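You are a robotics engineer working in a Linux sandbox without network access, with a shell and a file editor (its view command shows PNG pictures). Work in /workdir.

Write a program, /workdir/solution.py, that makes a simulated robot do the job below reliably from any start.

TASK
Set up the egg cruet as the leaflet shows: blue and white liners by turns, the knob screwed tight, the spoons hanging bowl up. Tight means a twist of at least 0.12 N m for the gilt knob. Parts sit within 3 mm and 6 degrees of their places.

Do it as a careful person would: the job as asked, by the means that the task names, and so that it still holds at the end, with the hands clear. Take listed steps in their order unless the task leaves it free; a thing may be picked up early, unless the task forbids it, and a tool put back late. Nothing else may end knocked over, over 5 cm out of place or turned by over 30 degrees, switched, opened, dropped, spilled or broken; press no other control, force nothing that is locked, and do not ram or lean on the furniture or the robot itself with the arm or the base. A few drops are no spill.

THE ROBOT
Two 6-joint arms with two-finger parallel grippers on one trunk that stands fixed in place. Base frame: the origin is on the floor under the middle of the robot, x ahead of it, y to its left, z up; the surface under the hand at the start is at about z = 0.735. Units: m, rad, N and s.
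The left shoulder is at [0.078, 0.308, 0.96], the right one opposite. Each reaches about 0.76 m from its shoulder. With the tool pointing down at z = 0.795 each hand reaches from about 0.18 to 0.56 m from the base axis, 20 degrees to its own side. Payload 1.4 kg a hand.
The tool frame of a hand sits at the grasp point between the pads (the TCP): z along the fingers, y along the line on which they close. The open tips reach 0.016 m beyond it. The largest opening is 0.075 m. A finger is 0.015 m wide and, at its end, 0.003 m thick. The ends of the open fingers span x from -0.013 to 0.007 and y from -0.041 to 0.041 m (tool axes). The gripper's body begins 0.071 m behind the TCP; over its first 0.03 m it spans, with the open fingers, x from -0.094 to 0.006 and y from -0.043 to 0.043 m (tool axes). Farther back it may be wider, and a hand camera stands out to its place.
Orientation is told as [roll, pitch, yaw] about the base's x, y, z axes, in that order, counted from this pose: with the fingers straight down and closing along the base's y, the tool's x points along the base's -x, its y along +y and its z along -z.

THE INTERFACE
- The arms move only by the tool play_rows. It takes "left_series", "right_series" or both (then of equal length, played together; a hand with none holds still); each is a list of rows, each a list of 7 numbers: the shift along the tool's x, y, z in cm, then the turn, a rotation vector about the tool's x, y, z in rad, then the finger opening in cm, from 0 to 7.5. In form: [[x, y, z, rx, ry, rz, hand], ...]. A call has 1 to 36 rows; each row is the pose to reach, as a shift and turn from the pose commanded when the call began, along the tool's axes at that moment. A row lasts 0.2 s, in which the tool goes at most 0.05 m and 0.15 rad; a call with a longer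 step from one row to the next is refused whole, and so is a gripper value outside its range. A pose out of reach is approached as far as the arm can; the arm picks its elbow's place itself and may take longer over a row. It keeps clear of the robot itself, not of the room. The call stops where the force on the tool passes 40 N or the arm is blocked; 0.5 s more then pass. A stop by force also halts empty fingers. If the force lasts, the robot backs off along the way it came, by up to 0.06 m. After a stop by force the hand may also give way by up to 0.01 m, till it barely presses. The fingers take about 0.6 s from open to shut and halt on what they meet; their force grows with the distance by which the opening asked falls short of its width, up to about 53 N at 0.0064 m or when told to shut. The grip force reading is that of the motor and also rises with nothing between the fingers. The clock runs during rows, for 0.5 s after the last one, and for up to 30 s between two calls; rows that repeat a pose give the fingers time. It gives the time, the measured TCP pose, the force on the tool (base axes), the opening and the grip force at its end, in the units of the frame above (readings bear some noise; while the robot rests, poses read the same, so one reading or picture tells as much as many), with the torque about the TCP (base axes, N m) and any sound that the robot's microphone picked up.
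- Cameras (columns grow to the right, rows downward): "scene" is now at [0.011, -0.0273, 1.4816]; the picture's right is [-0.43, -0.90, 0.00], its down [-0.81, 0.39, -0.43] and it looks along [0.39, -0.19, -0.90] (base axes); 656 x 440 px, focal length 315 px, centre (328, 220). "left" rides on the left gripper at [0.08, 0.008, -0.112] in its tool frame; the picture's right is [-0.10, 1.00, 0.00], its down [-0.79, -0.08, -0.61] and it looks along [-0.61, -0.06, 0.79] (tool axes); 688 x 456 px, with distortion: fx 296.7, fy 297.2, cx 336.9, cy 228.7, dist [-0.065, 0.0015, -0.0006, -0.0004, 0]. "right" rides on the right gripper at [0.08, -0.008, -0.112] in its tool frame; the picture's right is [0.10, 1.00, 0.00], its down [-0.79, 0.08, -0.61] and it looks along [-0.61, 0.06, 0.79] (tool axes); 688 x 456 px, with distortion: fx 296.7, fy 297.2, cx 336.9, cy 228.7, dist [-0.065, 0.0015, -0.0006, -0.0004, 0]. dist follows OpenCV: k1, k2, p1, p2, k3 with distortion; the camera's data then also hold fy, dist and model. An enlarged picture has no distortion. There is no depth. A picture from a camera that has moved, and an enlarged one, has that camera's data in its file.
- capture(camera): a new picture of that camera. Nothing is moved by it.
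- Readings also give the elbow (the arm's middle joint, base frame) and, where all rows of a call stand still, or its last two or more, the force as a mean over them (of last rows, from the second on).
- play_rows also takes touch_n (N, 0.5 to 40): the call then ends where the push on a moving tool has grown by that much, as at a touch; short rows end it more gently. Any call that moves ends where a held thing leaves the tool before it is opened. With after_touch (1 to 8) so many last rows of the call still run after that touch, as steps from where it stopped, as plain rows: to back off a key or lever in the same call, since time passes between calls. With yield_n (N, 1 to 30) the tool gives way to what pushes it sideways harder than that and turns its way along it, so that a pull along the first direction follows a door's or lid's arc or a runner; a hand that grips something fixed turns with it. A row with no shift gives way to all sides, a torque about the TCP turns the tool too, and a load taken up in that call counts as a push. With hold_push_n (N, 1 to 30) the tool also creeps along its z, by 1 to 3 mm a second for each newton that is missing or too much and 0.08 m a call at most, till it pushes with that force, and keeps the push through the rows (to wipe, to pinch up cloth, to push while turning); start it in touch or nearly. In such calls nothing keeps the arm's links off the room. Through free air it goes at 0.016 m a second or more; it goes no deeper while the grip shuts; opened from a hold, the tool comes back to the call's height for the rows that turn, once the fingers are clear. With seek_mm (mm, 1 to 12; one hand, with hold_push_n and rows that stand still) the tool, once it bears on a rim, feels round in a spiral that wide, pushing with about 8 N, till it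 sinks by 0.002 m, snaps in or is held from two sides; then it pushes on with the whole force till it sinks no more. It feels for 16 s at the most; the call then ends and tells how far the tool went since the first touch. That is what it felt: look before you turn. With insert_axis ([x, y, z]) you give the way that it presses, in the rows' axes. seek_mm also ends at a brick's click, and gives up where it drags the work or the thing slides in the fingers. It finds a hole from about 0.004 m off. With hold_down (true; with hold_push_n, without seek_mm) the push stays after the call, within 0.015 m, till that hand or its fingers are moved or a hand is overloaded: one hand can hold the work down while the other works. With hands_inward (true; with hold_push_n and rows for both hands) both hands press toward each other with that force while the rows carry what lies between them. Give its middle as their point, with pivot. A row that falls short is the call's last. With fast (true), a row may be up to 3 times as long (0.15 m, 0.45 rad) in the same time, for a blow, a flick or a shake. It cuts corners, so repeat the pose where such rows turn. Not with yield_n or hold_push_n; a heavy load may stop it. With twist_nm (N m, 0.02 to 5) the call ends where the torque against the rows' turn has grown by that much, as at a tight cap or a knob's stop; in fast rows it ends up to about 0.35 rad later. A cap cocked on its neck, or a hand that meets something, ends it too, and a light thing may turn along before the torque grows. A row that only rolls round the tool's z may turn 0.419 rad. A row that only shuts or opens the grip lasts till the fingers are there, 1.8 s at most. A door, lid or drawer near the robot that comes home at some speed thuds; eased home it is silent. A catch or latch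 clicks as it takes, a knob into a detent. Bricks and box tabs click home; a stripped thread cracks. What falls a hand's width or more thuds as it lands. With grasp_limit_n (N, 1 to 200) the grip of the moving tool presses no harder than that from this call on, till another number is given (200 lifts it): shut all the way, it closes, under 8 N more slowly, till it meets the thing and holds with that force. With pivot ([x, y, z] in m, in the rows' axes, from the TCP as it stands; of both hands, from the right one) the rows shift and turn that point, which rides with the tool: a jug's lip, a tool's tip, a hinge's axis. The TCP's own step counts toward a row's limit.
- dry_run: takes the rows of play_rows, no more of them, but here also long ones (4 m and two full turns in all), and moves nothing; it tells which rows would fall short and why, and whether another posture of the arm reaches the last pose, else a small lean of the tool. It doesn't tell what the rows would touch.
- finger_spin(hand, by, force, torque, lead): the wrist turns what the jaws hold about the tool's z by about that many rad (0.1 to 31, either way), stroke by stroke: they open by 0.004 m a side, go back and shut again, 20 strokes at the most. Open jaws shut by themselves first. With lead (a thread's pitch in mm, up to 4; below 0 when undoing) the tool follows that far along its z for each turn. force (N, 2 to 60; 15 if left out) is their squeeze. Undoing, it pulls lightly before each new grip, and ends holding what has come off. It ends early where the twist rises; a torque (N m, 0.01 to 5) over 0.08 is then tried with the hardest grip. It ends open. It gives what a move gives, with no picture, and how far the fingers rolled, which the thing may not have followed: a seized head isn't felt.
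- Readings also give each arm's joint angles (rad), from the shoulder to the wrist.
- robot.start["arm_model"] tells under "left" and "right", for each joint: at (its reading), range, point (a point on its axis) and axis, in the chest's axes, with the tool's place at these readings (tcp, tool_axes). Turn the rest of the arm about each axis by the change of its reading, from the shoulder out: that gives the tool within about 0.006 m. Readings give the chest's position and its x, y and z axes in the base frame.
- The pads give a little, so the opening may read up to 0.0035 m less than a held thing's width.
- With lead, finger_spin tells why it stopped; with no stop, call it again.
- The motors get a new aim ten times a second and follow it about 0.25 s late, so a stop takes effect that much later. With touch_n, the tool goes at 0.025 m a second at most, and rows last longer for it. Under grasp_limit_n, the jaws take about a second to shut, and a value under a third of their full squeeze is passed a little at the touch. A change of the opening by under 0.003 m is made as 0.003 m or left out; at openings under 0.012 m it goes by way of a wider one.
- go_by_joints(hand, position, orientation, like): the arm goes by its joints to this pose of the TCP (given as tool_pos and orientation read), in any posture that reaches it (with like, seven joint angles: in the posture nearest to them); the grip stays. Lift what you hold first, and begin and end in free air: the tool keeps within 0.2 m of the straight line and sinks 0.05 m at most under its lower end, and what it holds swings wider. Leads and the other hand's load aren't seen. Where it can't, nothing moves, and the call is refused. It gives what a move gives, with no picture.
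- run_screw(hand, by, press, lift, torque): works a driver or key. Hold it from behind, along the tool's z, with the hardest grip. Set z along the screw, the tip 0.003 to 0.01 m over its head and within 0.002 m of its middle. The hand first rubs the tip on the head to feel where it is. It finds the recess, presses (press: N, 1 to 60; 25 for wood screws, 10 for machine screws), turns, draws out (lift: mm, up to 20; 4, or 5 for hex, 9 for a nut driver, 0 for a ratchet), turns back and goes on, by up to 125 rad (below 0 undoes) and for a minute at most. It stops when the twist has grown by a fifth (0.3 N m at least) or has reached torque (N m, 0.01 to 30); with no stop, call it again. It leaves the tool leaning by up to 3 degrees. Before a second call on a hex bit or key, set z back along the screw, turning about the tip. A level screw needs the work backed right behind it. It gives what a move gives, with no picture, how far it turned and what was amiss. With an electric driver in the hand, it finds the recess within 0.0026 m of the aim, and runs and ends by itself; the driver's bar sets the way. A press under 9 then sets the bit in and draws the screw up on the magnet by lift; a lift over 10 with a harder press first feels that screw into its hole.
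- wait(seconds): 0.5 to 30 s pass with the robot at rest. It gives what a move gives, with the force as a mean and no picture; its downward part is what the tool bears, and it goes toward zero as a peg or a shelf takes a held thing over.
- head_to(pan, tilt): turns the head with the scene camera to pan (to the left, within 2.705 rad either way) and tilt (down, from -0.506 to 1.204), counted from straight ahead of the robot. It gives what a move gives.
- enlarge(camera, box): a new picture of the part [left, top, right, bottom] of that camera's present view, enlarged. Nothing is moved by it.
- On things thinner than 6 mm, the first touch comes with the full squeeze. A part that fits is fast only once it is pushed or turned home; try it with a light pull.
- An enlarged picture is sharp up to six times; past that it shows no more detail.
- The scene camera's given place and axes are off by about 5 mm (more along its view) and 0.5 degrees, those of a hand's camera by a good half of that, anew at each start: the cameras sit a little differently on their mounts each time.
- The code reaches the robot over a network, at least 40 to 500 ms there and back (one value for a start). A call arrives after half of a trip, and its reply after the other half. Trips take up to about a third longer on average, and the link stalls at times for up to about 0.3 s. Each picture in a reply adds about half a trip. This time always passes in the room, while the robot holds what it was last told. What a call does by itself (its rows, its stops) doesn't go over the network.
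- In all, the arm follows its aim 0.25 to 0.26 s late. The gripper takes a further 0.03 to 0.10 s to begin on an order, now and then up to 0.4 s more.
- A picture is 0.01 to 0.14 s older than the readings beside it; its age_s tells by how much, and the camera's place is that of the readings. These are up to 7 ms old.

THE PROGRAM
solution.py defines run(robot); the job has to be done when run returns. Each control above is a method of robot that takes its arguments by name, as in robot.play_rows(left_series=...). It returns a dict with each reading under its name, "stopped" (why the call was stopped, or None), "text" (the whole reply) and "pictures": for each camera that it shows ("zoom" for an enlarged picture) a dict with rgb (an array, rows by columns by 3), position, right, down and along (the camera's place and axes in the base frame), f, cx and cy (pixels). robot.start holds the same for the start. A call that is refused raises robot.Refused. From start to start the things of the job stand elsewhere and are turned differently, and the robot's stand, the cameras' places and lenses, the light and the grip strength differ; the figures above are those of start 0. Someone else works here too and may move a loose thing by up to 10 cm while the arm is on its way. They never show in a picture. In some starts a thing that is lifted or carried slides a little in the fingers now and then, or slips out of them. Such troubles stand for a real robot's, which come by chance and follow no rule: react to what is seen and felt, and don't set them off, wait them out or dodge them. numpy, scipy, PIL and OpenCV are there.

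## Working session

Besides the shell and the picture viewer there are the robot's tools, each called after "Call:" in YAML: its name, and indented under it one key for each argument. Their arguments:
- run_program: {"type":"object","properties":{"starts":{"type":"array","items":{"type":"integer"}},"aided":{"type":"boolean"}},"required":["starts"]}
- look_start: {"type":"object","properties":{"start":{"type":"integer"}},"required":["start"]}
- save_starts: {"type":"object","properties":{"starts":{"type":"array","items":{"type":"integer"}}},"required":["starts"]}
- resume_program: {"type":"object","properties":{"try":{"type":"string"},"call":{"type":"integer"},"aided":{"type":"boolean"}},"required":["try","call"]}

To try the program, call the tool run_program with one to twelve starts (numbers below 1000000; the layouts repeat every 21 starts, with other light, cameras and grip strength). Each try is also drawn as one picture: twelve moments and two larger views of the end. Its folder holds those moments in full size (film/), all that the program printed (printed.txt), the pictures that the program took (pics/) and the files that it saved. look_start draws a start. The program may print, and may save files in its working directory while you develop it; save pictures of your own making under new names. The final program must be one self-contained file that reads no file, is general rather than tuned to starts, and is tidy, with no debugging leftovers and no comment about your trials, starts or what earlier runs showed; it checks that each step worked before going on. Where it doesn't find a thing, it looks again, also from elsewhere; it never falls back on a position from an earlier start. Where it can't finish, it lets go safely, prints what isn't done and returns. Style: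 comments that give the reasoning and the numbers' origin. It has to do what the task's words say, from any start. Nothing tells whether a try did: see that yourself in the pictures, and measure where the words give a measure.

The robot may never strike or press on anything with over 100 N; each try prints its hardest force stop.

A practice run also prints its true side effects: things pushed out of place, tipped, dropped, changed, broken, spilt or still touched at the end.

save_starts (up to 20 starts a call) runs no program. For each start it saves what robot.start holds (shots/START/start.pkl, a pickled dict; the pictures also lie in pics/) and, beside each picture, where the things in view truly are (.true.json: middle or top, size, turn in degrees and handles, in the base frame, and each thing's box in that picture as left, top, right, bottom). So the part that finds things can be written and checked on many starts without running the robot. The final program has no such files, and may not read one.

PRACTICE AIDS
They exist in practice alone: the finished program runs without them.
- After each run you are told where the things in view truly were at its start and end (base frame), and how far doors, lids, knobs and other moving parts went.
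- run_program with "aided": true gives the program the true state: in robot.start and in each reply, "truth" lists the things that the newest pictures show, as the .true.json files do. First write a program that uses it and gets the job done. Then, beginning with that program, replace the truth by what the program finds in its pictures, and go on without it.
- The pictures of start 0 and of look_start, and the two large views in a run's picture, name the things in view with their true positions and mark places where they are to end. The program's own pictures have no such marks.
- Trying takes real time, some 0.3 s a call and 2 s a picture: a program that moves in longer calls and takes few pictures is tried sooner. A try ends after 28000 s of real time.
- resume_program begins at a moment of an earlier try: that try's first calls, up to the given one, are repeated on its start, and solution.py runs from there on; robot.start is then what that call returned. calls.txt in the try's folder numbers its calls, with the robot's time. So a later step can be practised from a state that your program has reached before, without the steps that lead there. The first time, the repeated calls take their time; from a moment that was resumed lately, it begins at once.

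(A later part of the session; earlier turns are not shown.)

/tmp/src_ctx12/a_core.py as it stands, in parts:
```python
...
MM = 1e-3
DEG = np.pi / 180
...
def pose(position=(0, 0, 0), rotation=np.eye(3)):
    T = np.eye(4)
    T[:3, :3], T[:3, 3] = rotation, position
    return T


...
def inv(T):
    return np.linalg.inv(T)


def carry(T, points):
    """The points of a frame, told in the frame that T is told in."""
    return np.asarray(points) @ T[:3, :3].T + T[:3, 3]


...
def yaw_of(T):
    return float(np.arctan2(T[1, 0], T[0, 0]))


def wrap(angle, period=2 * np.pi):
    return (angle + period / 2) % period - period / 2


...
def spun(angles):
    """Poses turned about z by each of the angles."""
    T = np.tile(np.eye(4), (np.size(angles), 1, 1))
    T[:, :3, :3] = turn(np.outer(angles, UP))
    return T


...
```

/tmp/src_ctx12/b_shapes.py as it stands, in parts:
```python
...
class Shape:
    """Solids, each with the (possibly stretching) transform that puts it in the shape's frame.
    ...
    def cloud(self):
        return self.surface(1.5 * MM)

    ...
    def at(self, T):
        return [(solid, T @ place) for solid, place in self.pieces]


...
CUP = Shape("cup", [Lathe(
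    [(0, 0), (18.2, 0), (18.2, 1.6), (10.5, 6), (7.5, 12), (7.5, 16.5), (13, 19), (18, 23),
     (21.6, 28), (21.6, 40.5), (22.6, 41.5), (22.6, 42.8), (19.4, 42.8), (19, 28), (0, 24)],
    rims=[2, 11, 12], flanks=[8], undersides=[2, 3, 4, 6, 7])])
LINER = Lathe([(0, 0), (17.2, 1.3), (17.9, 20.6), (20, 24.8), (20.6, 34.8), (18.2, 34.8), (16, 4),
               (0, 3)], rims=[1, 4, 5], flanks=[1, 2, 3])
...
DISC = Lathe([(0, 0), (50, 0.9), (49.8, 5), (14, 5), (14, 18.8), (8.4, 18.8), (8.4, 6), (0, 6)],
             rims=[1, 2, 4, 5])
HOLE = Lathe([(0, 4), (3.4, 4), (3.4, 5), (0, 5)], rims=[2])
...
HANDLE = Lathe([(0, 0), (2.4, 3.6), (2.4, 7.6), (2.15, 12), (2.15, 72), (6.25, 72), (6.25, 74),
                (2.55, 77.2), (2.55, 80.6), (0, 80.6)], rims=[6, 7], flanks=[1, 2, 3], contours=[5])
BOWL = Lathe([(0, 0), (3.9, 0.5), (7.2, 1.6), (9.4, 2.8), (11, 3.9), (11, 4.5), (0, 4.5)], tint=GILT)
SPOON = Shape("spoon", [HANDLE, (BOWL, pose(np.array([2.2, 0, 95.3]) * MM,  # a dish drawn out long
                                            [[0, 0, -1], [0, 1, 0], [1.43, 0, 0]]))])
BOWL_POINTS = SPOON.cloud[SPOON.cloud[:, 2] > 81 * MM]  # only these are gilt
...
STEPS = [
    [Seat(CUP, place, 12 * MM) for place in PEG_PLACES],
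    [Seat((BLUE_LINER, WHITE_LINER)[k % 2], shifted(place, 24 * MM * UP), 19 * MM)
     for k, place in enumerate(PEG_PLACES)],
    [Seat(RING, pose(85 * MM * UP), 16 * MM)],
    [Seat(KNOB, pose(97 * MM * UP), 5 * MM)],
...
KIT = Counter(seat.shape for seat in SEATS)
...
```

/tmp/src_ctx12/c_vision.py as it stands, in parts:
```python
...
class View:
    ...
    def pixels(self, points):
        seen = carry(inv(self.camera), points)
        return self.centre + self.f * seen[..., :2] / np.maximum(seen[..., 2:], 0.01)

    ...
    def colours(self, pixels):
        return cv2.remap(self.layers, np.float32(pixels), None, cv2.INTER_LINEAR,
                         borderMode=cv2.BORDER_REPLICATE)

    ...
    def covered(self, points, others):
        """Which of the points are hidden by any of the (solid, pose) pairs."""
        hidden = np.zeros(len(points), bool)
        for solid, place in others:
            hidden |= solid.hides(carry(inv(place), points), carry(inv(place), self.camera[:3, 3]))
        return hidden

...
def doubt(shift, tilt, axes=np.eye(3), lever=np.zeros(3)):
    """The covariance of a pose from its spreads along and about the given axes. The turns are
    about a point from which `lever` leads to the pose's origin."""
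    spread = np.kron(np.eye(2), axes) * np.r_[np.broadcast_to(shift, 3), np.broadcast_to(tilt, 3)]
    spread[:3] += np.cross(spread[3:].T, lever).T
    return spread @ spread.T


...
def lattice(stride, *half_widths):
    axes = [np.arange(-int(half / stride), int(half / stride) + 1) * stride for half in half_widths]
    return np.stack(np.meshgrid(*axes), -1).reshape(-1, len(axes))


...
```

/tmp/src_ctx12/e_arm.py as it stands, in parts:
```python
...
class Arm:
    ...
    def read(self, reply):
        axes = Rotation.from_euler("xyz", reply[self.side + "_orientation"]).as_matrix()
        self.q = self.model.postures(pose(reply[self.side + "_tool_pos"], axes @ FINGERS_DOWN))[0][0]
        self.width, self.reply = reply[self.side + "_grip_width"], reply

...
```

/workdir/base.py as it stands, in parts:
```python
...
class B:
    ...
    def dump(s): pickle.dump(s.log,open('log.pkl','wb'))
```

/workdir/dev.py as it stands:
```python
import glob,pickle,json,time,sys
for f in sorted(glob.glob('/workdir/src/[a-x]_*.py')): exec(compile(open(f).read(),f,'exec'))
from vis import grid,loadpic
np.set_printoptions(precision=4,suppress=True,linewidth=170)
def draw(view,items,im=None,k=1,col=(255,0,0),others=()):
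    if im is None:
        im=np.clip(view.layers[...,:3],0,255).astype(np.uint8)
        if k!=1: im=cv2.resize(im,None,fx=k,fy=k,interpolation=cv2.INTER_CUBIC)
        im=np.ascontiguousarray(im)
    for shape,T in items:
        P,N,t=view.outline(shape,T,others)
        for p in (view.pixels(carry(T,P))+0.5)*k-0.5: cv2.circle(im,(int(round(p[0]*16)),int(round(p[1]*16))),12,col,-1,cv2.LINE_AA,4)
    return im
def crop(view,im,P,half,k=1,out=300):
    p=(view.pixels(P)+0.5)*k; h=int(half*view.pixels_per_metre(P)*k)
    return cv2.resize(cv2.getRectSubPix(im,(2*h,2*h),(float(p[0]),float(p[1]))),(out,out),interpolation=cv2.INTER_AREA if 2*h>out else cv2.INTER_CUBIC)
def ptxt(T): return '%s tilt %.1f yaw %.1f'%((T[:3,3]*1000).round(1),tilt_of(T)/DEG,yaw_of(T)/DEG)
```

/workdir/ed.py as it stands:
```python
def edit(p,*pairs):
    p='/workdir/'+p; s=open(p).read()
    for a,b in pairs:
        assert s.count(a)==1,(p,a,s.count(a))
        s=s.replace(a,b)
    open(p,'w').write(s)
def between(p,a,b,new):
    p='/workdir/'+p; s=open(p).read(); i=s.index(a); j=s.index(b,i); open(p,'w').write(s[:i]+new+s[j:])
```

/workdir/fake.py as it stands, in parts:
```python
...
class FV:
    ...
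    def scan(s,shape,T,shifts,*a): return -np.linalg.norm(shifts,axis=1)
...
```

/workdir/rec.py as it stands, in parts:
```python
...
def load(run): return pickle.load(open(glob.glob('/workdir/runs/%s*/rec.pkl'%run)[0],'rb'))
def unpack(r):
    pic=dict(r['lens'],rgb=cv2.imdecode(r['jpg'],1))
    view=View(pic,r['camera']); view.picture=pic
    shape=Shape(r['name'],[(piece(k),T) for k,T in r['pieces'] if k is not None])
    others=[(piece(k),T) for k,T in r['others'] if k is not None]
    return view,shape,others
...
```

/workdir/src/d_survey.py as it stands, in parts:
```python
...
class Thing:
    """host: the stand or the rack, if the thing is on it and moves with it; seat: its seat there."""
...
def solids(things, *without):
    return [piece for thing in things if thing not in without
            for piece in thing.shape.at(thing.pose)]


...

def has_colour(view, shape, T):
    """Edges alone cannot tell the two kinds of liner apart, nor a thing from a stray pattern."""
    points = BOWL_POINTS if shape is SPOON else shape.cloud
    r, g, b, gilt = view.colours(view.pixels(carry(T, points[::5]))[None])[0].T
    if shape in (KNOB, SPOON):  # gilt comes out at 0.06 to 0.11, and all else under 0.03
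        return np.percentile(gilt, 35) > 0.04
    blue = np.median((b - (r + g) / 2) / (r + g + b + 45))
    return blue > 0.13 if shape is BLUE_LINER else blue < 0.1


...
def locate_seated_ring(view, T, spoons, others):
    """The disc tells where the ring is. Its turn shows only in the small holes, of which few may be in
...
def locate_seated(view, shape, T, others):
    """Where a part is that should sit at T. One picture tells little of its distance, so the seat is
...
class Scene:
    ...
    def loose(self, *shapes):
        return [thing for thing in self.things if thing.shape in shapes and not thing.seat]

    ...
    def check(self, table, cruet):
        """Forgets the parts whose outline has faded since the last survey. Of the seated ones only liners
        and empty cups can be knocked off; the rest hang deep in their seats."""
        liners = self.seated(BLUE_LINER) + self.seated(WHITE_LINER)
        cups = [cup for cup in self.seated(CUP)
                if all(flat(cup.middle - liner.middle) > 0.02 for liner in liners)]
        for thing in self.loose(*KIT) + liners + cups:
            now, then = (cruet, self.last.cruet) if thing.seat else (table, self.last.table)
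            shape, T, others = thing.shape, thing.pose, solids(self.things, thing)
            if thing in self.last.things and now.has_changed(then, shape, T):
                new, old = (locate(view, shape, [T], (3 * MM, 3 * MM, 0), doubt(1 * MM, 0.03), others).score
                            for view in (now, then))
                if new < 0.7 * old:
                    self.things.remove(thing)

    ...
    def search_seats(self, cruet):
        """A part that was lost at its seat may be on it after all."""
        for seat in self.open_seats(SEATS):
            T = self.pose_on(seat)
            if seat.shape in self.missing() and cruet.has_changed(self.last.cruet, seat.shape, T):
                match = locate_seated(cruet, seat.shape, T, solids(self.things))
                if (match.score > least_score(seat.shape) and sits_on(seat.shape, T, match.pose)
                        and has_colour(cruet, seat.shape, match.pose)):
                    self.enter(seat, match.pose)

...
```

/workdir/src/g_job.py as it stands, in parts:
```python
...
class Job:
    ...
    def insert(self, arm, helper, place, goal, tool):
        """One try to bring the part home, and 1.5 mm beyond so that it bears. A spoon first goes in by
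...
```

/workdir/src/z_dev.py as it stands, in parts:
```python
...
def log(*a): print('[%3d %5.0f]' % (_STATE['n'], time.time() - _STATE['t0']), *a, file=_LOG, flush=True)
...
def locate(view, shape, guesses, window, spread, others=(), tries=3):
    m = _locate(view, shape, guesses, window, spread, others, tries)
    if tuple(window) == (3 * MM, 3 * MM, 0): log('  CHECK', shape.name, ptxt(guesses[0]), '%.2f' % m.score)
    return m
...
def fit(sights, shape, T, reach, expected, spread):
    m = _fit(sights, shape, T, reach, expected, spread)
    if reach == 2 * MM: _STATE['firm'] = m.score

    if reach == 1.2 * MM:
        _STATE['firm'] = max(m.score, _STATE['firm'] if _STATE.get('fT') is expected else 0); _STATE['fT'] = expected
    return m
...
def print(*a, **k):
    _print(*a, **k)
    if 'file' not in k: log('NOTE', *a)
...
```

View /workdir/pics/e.png

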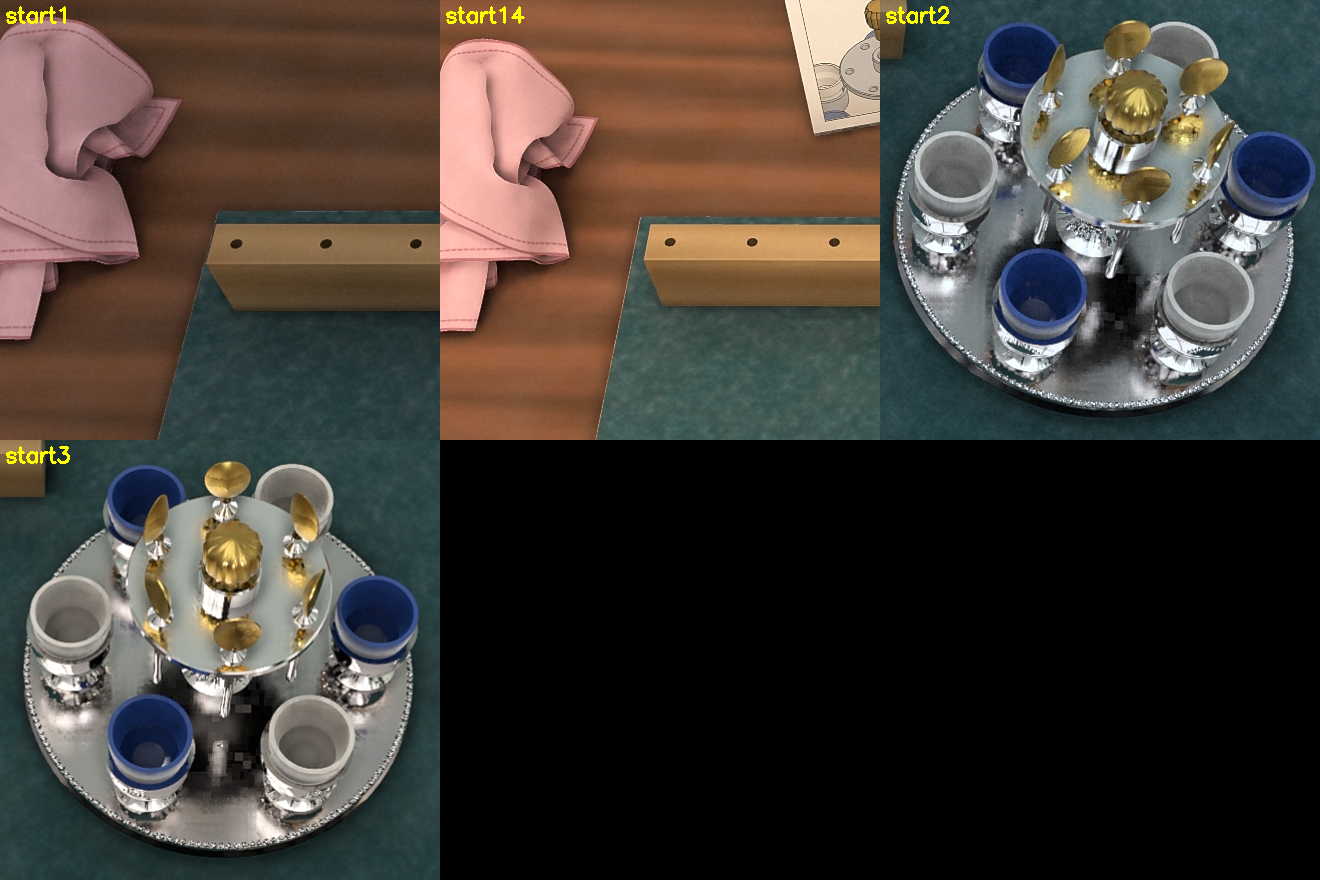

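```bash
cd /workdir; awk '/dump/{p=1} p' runs/033_start1/log.txt | head -8 | cut -c1-170; awk '/dump/{p=1} p' runs/033_start14/log.txt | sed -n '20,62p' | cut -c1-170; python - <<'E'
from rec import *
R=load('033_start2')
ids=[i for i,r in enumerate(R) if r['n']==813 and r['name']=='blue liner'][:3]; print(ids,[R[i]['score'] for i in ids])
E
```

```text
[834  1717] NOTE dump at time None
[834  1717] STROKE spoon right pitch 10 sweep 90 of 86
[835  1720]   travel r err [-2.5  1.  -3.4] [ 0.1  0.1 -0. ] F [3.3, 1.4, 0.3] w 18.7 
[836  1722]   #500 stand 0.51 [-0.4 -1.5  0. ] [-0.3  0.1 -0.6]
[836  1723]   #501 spoon 0.52 [-3.4 -1.8  0.2] [  2.2   0.6 169.3]
[836  1723] NOTE Trying again: the spoon does not hang where it did.
[837  1724]   jaws w 32.9 f 0.0 F [-1.0, 0.6, -0.8]
[838  1725]   rise r err [-1.   0.5 -1.8] [ 0.1  0.  -0.1] F [-7.6, -4.3, -2.0] w 32.9 
[842  1652]   rise r err [ 0.6 -1.5 -0.7] [-0.   0.1  0.1] F [-0.7, -0.4, -0.6] w 18.4 
[843  1654]   #487 stand 0.37 [ 1.9 -2.9  0.2] [ 0.4 -0.2 -0.3]
[843  1655]   #488 spoon 0.43 [1.6 0.9 0.2] [   0.3    0.5 -179.9]
[843  1655] SPIN 2 left -0.1 yaw 119.8 hand 1.6 true (31.0, 0, [-150.0]) score 0.43 #488
[844  1658]   travel r err [ 0.8 -1.8  0.4] [-0.2 -0.1  0. ] F [0.0, 0.6, 1.2] w 18.4 
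[848  1662]   CHECK white liner [ 540.9 -145.1  779.4] t0.0 y44 0.91
[848  1662]   CHECK white liner [ 540.9 -145.1  779.4] t0.0 y44 0.94
[848  1662]   stand [ 473.5 -105.8  755.4] t0.0 y-0
[848  1662] SURVEY missing {} new 
[848  1662] STROKE spoon right pitch 15 sweep 15 of 175
[849  1666]   travel r err [-1.6  0.2 -2.9] [0.  0.2 0.3] F [2.9, 1.5, 1.0] w 18.4 
[850  1668]   #492 stand 0.41 [ 3.6 -0.2  1.3] [ 1.1  0.5 -0.2]
[850  1668]   #493 spoon 0.60 [1.2 1.9 0.1] [  -1.2    3.4 -166.2]
[850  1668] SPIN 3 left 161.4 yaw 18.3 hand -13.0 true (-73.0, 0, [-150.0]) score 0.60 #493
[851  1670]   sink r err [ 1.  -1.4  0.1] [ 0.  -0.1 -0.7] F [2.5, 1.2, 1.4] w 18.4 
[851  1670] LEFT 0.1
[852  1672]   jaws w 4.5 f 13.2 F [-9.1, -3.0, 0.8]
[853  1677]   swing 28 F [-15.4, -4.5, 0.3] T [0.47, -1.15, 0.0] 
[854  1678]   jaws w 21.8 f 0.1 F [-4.6, -0.6, -1.5]
[855  1681]   rise r err [22.1  7.7  4.8] [ 2.  -5.3  0.2] F [5.4, 2.9, -0.3] w 21.8 
[856  1683]   #494 stand 0.50 [ 3.7 -0.6  2.9] [ 0.6  1.2 -0.3]
[856  1683]   #495 spoon 0.40 [1.3 0.6 0.5] [-0.9 -1.2 45.9]
[856  1683] SPIN 3 left -94.4 yaw -85.9 hand -44.8 true (8.0, 0, [-146.0]) score 0.40 #495
[858  1688]   travel r err [ 2.  -1.5  0.4] [-0.2 -0.  -0. ] F [0.1, -1.1, 1.0] w 21.8 
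[862  1692]   CHECK blue liner [541.2 -67.1 779.4] t0.0 y-60 0.91
[862  1692]   CHECK blue liner [541.2 -67.1 779.4] t0.0 y-60 0.90
[862  1692]   CHECK white liner [ 540.9 -145.1  779.4] t0.0 y44 0.95
[862  1692]   CHECK white liner [ 540.9 -145.1  779.4] t0.0 y44 0.93
[862  1692]   stand [ 473.5 -105.8  755.4] t0.0 y-0
[862  1692] SURVEY missing {} new 
[862  1692] STROKE spoon right pitch 10 sweep -75 of -94
[863  1696]   travel r err [0.7 2.2 2.6] [ 0.2 -0.3  0.2] F [6.1, 2.4, 2.3] w 17.8 
[864  1698]   #501 stand 0.33 [ 2.7 -2.1  2.4] [-0.1  0.3 -0.2]
[864  1698] NOTE Trying again: the right hand can't make out the stand.
[865  1699]   jaws w 31.8 f 0.1 F [-0.2, 0.4, -1.4]
[866  1700]   rise r err [ 0.2  1.9 -4.7] [-0.   0.6  0.2] F [6.3, 3.1, 0.9] w 31.8 
[867  1702]   travel r err [ 1.5 -3.1  0.4] [-0.2 -0.1  0.4] F [0.7, -1.6, 0.7] w 31.8 
[871  1706]   stand [ 473.5 -105.8  755.4] t0.0 y-0
[871  1706] SURVEY missing {} new 
[871  1706] STROKE spoon right pitch 10 sweep -75 of -94
[872  1710]   travel r err [-1.9  2.4  0.4] [-0.1  0.2  0.3] F [9.0, 3.9, 2.5] w 19.8 
[873  1711]   #503 stand 0.32 [ 3.2 -2.1  1.9] [ 0.2 -0.1  0. ]
[873  1711] NOTE Trying again: the right hand can't make out the stand.
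[465, 466, 467] [0.480901545327635, 0.9135072591169778, 0.8902201265215263]
```

```bash
cd /workdir; python rec.py 033_start2 465 466 -g; cp pics/r.png pics/r1.png; python rec.py 033_start14 501 501r 493 495; cp pics/r.png pics/r2.png; python rec.py 033_start1 501 501r -g
```

```text
(no output)
```

View /workdir/pics/r1.png

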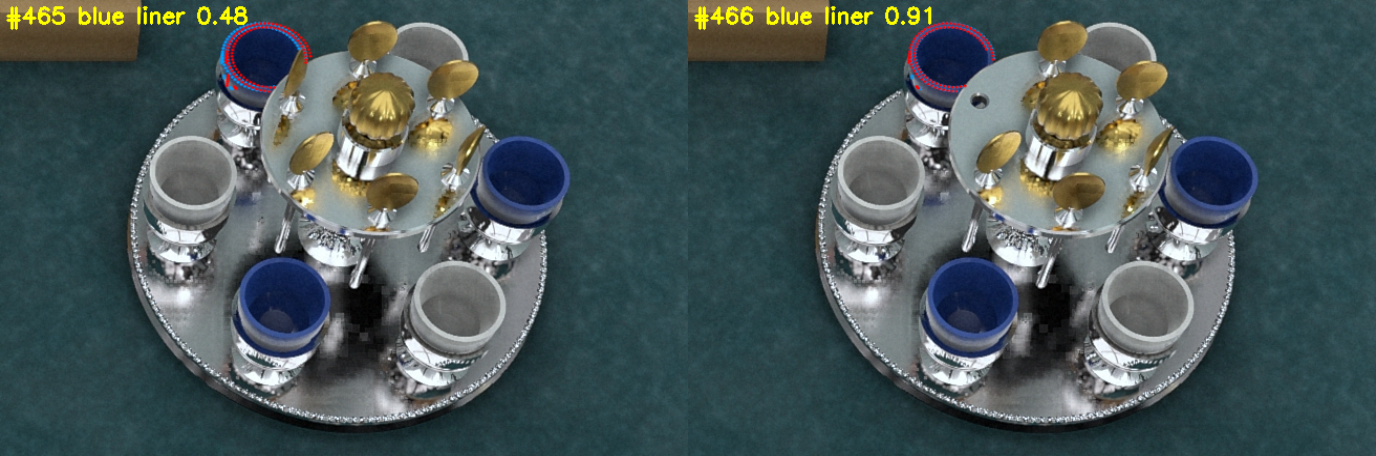

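View /workdir/pics/r2.png

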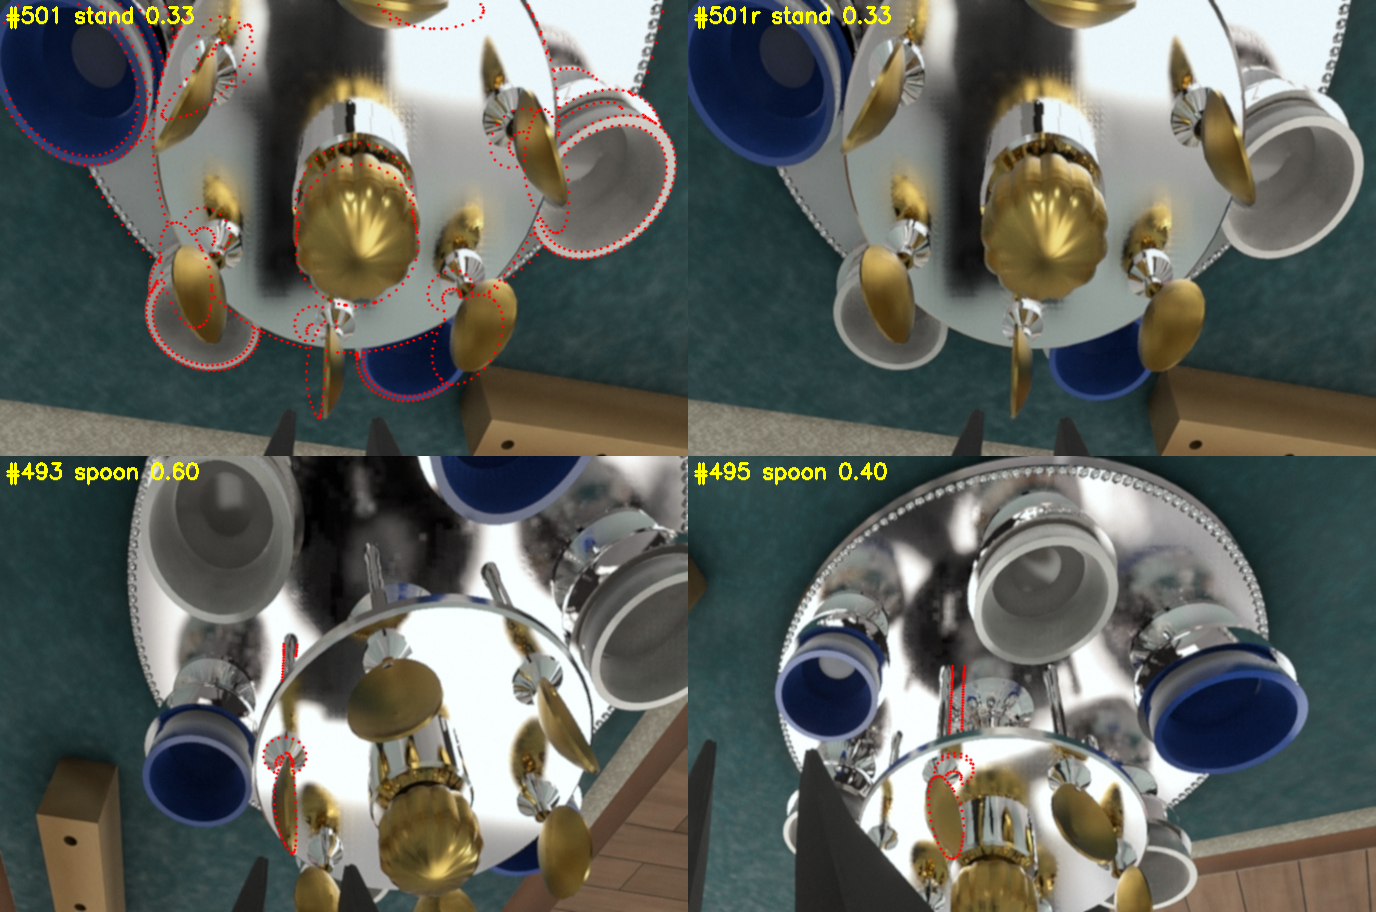

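View /workdir/pics/r.png

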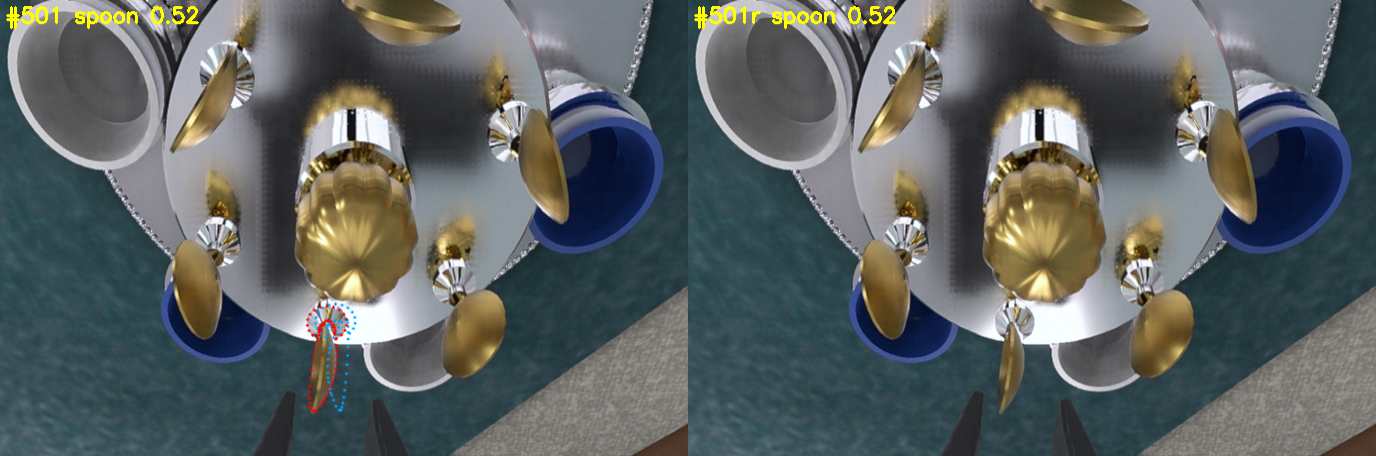

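```bash
cd /workdir; cat > /tmp/lin.py <<'E'
import sys; sys.path.insert(0,'/workdir')
from rec import *
from multiprocessing import Pool
def one(run):
    R=load(run); out=[]; seen=set()
    for i,r in enumerate(R):
        if r['name']!='stand' or r['hand'] or tuple(r['window'])!=(0.006,0.006,0) or len(r['guesses'])!=7 or r['n'] in seen: continue
        seen.add(r['n'])
        view,shape,others=unpack(r); S=r['guesses'][3]; pieces=shape.at(S)
        if sum(p[0] is CUP.pieces[0][0] for p in pieces)<6: continue
        if len(seen)%2 and run!='033_start2': continue
        for k,seat in enumerate(STEPS[1]):
            T=S@seat.place
            mine=[p for p in pieces if p[0] is LINER and np.linalg.norm(p[1][:3,3]-T[:3,3])<0.005]
            hid=[p for p in pieces if not any(p is m for m in mine)]
            a=locate(view,seat.shape,[T],(3*MM,3*MM,0),doubt(1*MM,0.03),hid).score
            b=fit([(view,hid)],seat.shape,T,0.8*MM,T,doubt(0.5*MM,0.02)).score
            pts=carry(T,seat.shape.cloud[::5]); vis=~view.covered(pts,hid)
            rr,g,bb,_=view.colours(view.pixels(pts)[None])[0].T; blue=(bb-(rr+g)/2)/(rr+g+bb+45)
            out.append((run,r['n'],k,bool(mine),a,b,np.median(blue),np.median(blue[vis]),vis.mean()))
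    return out
if __name__=='__main__':
    runs=['033_start2','033_start3','032_start21','032_start22','032_start26','032_start35']
    D=sum(Pool(2).map(one,runs),[]); pickle.dump(D,open('/tmp/lin.pkl','wb'))
    for present in (True,False):
        for k in range(6):
            X=np.array([d[4:] for d in D if d[3]==present and d[2]==k])
            if len(X): print(present,k,len(X),'locate',np.percentile(X[:,0],[0,10,50,100]).round(2),'fit',np.percentile(X[:,1],[0,10,50,100]).round(2),'blue',np.percentile(X[:,2],[0,100]).round(2),'vis',np.percentile(X[:,3],[0,100]).round(2))
    print([d for d in D if d[0]=='033_start2' and d[1]==813])
E
export OMP_NUM_THREADS=1 OPENBLAS_NUM_THREADS=1; time timeout 560 python /tmp/lin.py
```

```text
True 0 58 locate [0.45 0.84 0.87 0.93] fit [0.36 0.41 0.86 0.91] blue [-0.01  0.21] vis [0.15 0.26]
True 1 78 locate [0.86 0.89 0.93 0.96] fit [0.36 0.38 0.92 0.96] blue [-0.06  0.  ] vis [-0.07  0.01]
True 2 76 locate [0.84 0.87 0.88 0.91] fit [0.35 0.37 0.51 0.91] blue [0.15 0.23] vis [0.15 0.24]
True 3 74 locate [0.87 0.88 0.9  0.95] fit [0.32 0.43 0.91 0.93] blue [-0.06  0.  ] vis [-0.07  0.01]
True 4 80 locate [0.77 0.79 0.86 0.91] fit [0.27 0.4  0.45 0.9 ] blue [0.12 0.21] vis [0.13 0.24]
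True 5 74 locate [0.72 0.82 0.93 0.96] fit [0.35 0.39 0.92 0.96] blue [-0.14  0.02] vis [-0.07  0.01]
False 0 31 locate [0.32 0.33 0.42 0.88] fit [0.2  0.24 0.27 0.88] blue [-0.05  0.11] vis [-0.05  0.23]
False 1 11 locate [0.34 0.36 0.38 0.43] fit [0.17 0.17 0.28 0.33] blue [-0.02  0.01] vis [-0.02  0.01]
False 2 13 locate [0.32 0.33 0.39 0.48] fit [0.17 0.19 0.25 0.3 ] blue [-0.05  0.01] vis [-0.05  0.01]
False 3 15 locate [0.36 0.37 0.43 0.53] fit [0.24 0.25 0.28 0.35] blue [-0.05  0.01] vis [-0.06  0.01]
False 4 9 locate [0.36 0.36 0.39 0.46] fit [0.19 0.21 0.26 0.3 ] blue [-0.05  0.01] vis [-0.05  0.01]
False 5 15 locate [0.29 0.33 0.37 0.41] fit [0.2  0.21 0.24 0.28] blue [-0.05  0.01] vis [-0.05  0.01]
[('033_start2', 813, 0, True, 0.45366902782958085, 0.8637825896080363, np.float32(0.104760595), np.float32(0.22653459), np.float64(0.5446516192345436)), ('033_start2', 813, 1, True, 0.9328155649861302, 0.9319742035487515, np.float32(0.0034962546), np.float32(0.003961718), np.float64(0.7625122669283612)), ('033_start2', 813, 2, True, 0.8911640688953135, 0.4023173065755738, np.float32(0.20839329), np.float32(0.2153829), np.float64(0.7791952894995093)), ('033_start2', 813, 3, True, 0.9018418879699028, 0.9089713448585092, np.float32(0.0038681987), np.float32(0.0040196483), np.float64(0.7733071638861629)), ('033_start2', 813, 4, True, 0.8385310385617809, 0.45289179251703365, np.float32(0.18202393), np.float32(0.1996707), np.float64(0.7428851815505397)), ('033_start2', 813, 5, True, 0.8118456039546186, 0.4145920864321812, np.float32(-0.074152485), np.float32(0.00038029323), np.float64(0.21197252208047104))]
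real	0m23.619s
user	0m42.685s
sys	0m0.912s
```

```bash
cd /workdir; cat > /tmp/p3.py <<'E'
import sys; sys.path.insert(0,'/workdir')
from ed import *
edit('src/d_survey.py',
('''def has_colour(view, shape, T):
    """Edges alone cannot tell the two kinds of liner apart, nor a thing from a stray pattern."""
    points = BOWL_POINTS if shape is SPOON else shape.cloud
    r, g, b, gilt = view.colours(view.pixels(carry(T, points[::5]))[None])[0].T
''','''def has_colour(view, shape, T, others=()):
    """Edges alone cannot tell the two kinds of liner apart, nor a thing from a stray pattern."""
    points = carry(T, (BOWL_POINTS if shape is SPOON else shape.cloud)[::5])
    points = points[~view.covered(points, others)]
    if not len(points):
        return False
    r, g, b, gilt = view.colours(view.pixels(points)[None])[0].T
'''),
('''                new, old = (locate(view, shape, [T], (3 * MM, 3 * MM, 0), doubt(1 * MM, 0.03), others).score
                            for view in (now, then))
                if new < 0.7 * old:
''','''                new, old = (locate(view, shape, [T], (3 * MM, 3 * MM, 0), spread, others) for view in (now, then))
                same = fit([(now, others)], shape, old.pose, 0.8 * MM, T, spread)  # a search may take a wrong rim
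                if max(new.score, same.score) < 0.7 * old.score:
'''),
('''        for thing in self.loose(*KIT) + liners + cups:
''','''        spread = doubt(1 * MM, 0.03)
        for thing in self.loose(*KIT) + liners + cups:
'''),
('''                match = locate_seated(cruet, seat.shape, T, solids(self.things))
''','''                others = solids(self.things)
                match = locate_seated(cruet, seat.shape, T, others)
'''),
('has_colour(cruet, seat.shape, match.pose))','has_colour(cruet, seat.shape, match.pose, others))'))
E
python /tmp/p3.py
cat > /tmp/play.py <<'E'
import sys,re; sys.path.insert(0,'/workdir')
from rec import *
from multiprocessing import Pool
def one(run):
    R=load(run); out=[]; seen=set(); log=open(glob.glob('/workdir/runs/%s/log.txt'%run)[0]).read().split('\n')
    for i,r in enumerate(R):
        if r['name']!='stand' or r['hand'] or tuple(r['window'])!=(0.006,0.006,0) or len(r['guesses'])!=7 or r['n'] in seen: continue
        seen.add(r['n'])
        view,shape,others=unpack(r)
        if not any(p[0] is DISC for p in shape.pieces): continue
        ringT=[p[1] for p in shape.pieces if p[0] is DISC][0]; believed=wrap(yaw_of(ringT),60*DEG)/DEG
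        S=r['pose']; pieces=shape.at(S)
        spoons=[Thing(SPOON,p[1]) for p in pieces if p[0] is HANDLE]
        rest=[p for p in pieces if p[0] not in (HANDLE,BOWL,HOLE,DISC)]
        T=S@ringT
        m=locate_seated_ring(view,T,spoons,rest); a=wrap(yaw_of(inv(S)@m.pose),60*DEG)/DEG
        res=[]
        for kinds in ((HANDLE,HOLE),(BOWL,),(HANDLE,HOLE,BOWL)):
            own=[p for p in pieces if p[0] in kinds]; hid=[p for p in pieces if p[0] not in kinds]
            if not own: res.append(np.nan); continue
            T0=pose(m.pose[:3,3],S[:3,:3]@ringT[:3,:3])
            sh=Shape('x',[(s,inv(T)@P) for s,P in own]); angles=np.arange(-12,12.1,0.5)
            hid=[(s,T0@inv(T)@P) if s in (DISC,HANDLE,BOWL,HOLE) else (s,P) for s,P in hid if s not in (HANDLE,HOLE)]
            sc=[view.scan(sh,o,lattice(0.5*MM,0.6*MM,0.6*MM,0),1.2*MM,hid).max() for o in T0@spun(angles*DEG)]
            sc=np.convolve(sc,[1,2,3,2,1],'same'); res.append(believed+angles[np.argmax(sc)])
        out.append('%d n%d bel %.1f ring %.1f scan %s'%(r['n'],len(spoons),believed,a,np.round(res,1)))
        if len(out)>(19 if run=='033_start3' else 13): break
    return run+'\n  '+'\n  '.join(out[2:])
if __name__=='__main__':
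    for t in Pool(2).map(one,sys.argv[1:]): print(t)
E
export OMP_NUM_THREADS=1 OPENBLAS_NUM_THREADS=1; time timeout 560 python /tmp/play.py 033_start3 033_start14 033_start1 033_start2 032_start21 032_start35
```

```text
033_start3
  394 n0 bel 0.1 ring 0.1 scan [-0.4  nan -0.4]
  406 n0 bel 0.1 ring 0.1 scan [-0.4  nan -0.4]
  436 n0 bel 0.1 ring 0.1 scan [-0.4  nan -0.4]
  549 n0 bel 0.1 ring 0.2 scan [0.1 nan 0.1]
  586 n1 bel -0.2 ring 0.3 scan [-0.2 -0.7 -0.2]
  623 n2 bel -0.2 ring -0.0 scan [-0.2 -2.2 -0.2]
  662 n3 bel 0.1 ring -0.1 scan [-0.4 -1.9 -0.4]
  699 n4 bel 0.2 ring 1.0 scan [ 0.7 -0.8 -0.3]
  737 n5 bel 1.1 ring 1.3 scan [1.1 0.6 1.6]
  791 n6 bel -0.6 ring 1.9 scan [-0.1  0.4 -0.1]
  804 n6 bel -0.6 ring -3.1 scan [-0.1  0.4 -0.6]
  817 n6 bel -0.6 ring 2.6 scan [0.4 0.9 0.4]
  832 n6 bel -0.6 ring 2.1 scan [0.4 0.9 0.4]
  845 n6 bel -0.6 ring 2.2 scan [0.4 0.9 1.4]
  858 n6 bel -0.6 ring 1.8 scan [0.4 1.4 1.4]
  871 n6 bel -0.6 ring 2.1 scan [0.9 0.9 1.4]
  884 n6 bel -0.6 ring 2.1 scan [0.9 0.9 1.4]
  897 n6 bel -0.6 ring 2.0 scan [0.9 1.4 1.4]
033_start14
  392 n0 bel 0.1 ring 0.4 scan [0.1 nan 0.1]
  406 n0 bel 0.1 ring 0.4 scan [0.1 nan 0.1]
  438 n0 bel 0.1 ring 0.4 scan [0.6 nan 0.6]
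  557 n0 bel 0.1 ring 0.4 scan [0.1 nan 0.1]
  597 n1 bel 3.3 ring 4.3 scan [4.3 0.3 3.3]
  653 n2 bel -1.8 ring -1.9 scan [-2.3 -3.8 -2.3]
  694 n3 bel 0.5 ring 1.8 scan [2.  0.5 1.5]
  750 n4 bel 1.6 ring 2.2 scan [2.1 0.6 1.6]
  789 n5 bel 1.5 ring 2.0 scan [ 2. -0.  2.]
  828 n6 bel -3.5 ring 2.4 scan [ 1.  -0.5  0.5]
  835 n6 bel -3.5 ring 1.1 scan [ 1.  -0.5  1.5]
  848 n6 bel -3.5 ring 2.0 scan [ 0.5 -0.5  1. ]
033_start1
  390 n0 bel -0.2 ring -0.3 scan [-0.7  nan -0.7]
  402 n0 bel -0.2 ring -0.3 scan [-0.7  nan -0.7]
  418 n0 bel -0.2 ring -0.3 scan [-0.2  nan -0.2]
  430 n0 bel -0.2 ring -0.3 scan [-0.7  nan -0.7]
  463 n0 bel -0.2 ring -0.3 scan [-0.2  nan -0.2]
  593 n0 bel -0.2 ring -0.3 scan [-0.2  nan -0.2]
  630 n1 bel 1.0 ring 0.8 scan [1. 1. 1.]
  683 n2 bel 0.9 ring 0.5 scan [0.4 0.4 0.4]
  720 n3 bel 1.7 ring 1.7 scan [2.2 2.2 1.7]
  759 n4 bel 0.1 ring -0.2 scan [0.6 0.1 0.1]
  796 n5 bel -0.4 ring -0.7 scan [ 0.1 -0.4  0.1]
  834 n6 bel 3.4 ring -1.0 scan [-1.1 -0.6 -0.6]
033_start2
  409 n0 bel 0.0 ring 0.5 scan [ 0. nan  0.]
  421 n0 bel 0.0 ring 0.6 scan [ 0. nan  0.]
  451 n0 bel 0.0 ring 0.3 scan [0.5 nan 0.5]
  564 n0 bel 0.0 ring 0.3 scan [ 0. nan  0.]
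  620 n1 bel -3.7 ring -2.3 scan [-2.7 -3.7 -2.7]
  660 n2 bel -0.2 ring -0.2 scan [-0.2 -0.2  0.3]
  697 n3 bel 1.2 ring 1.0 scan [0.7 0.7 0.7]
  736 n4 bel 0.1 ring -0.1 scan [0.6 0.6 0.6]
  775 n5 bel -1.5 ring -0.9 scan [-0.5 -1.  -1. ]
  813 n6 bel 3.1 ring -0.3 scan [ 0.6 -0.4  0.1]
  826 n6 bel 3.1 ring -0.3 scan [1.6 0.1 0.6]
  839 n6 bel 3.1 ring 5.8 scan [ 1.1 -0.4  0.6]
032_start21
  378 n0 bel 1.2 ring -0.5 scan [-0.8  nan -0.8]
  390 n0 bel 1.2 ring -0.5 scan [-0.8  nan -0.8]
  468 n0 bel 1.2 ring -0.5 scan [-0.8  nan -0.8]
  472 n0 bel 1.2 ring -0.5 scan [-0.8  nan -0.8]
  476 n0 bel 1.2 ring -0.5 scan [-0.8  nan -0.8]
  486 n0 bel 1.2 ring -0.4 scan [-0.8  nan -0.8]
  498 n0 bel 1.2 ring -0.5 scan [-0.8  nan -0.8]
  528 n0 bel 1.2 ring -0.5 scan [-0.8  nan -0.8]
  667 n0 bel 1.2 ring -0.4 scan [-0.3  nan -0.3]
  706 n1 bel 0.9 ring 1.4 scan [0.9 2.4 1.4]
  761 n2 bel 4.1 ring 4.0 scan [3.6 4.6 3.6]
  804 n2 bel 2.3 ring 2.6 scan [2.3 3.3 2.8]
032_start35
  434 n0 bel 0.3 ring 0.2 scan [-0.2  nan -0.2]
  447 n0 bel 0.3 ring 0.1 scan [-0.2  nan -0.2]
  479 n0 bel 0.3 ring 0.2 scan [-0.2  nan -0.2]
  595 n0 bel 0.3 ring 0.1 scan [-0.2  nan -0.2]
  635 n1 bel 0.5 ring -0.1 scan [ 0.  -1.5  0. ]
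  675 n2 bel -0.5 ring -1.8 scan [-1.5 -3.  -1.5]
  713 n3 bel -0.9 ring -0.8 scan [-0.9 -1.9 -0.9]
  753 n4 bel -0.3 ring 0.0 scan [ 0.2  0.2 -0.3]
  791 n5 bel 2.2 ring 2.9 scan [3.7 4.2 3.7]
  831 n6 bel 6.2 ring 6.8 scan [2.7 3.2 4.2]
real	1m7.187s
user	2m5.520s
sys	0m0.834s
```

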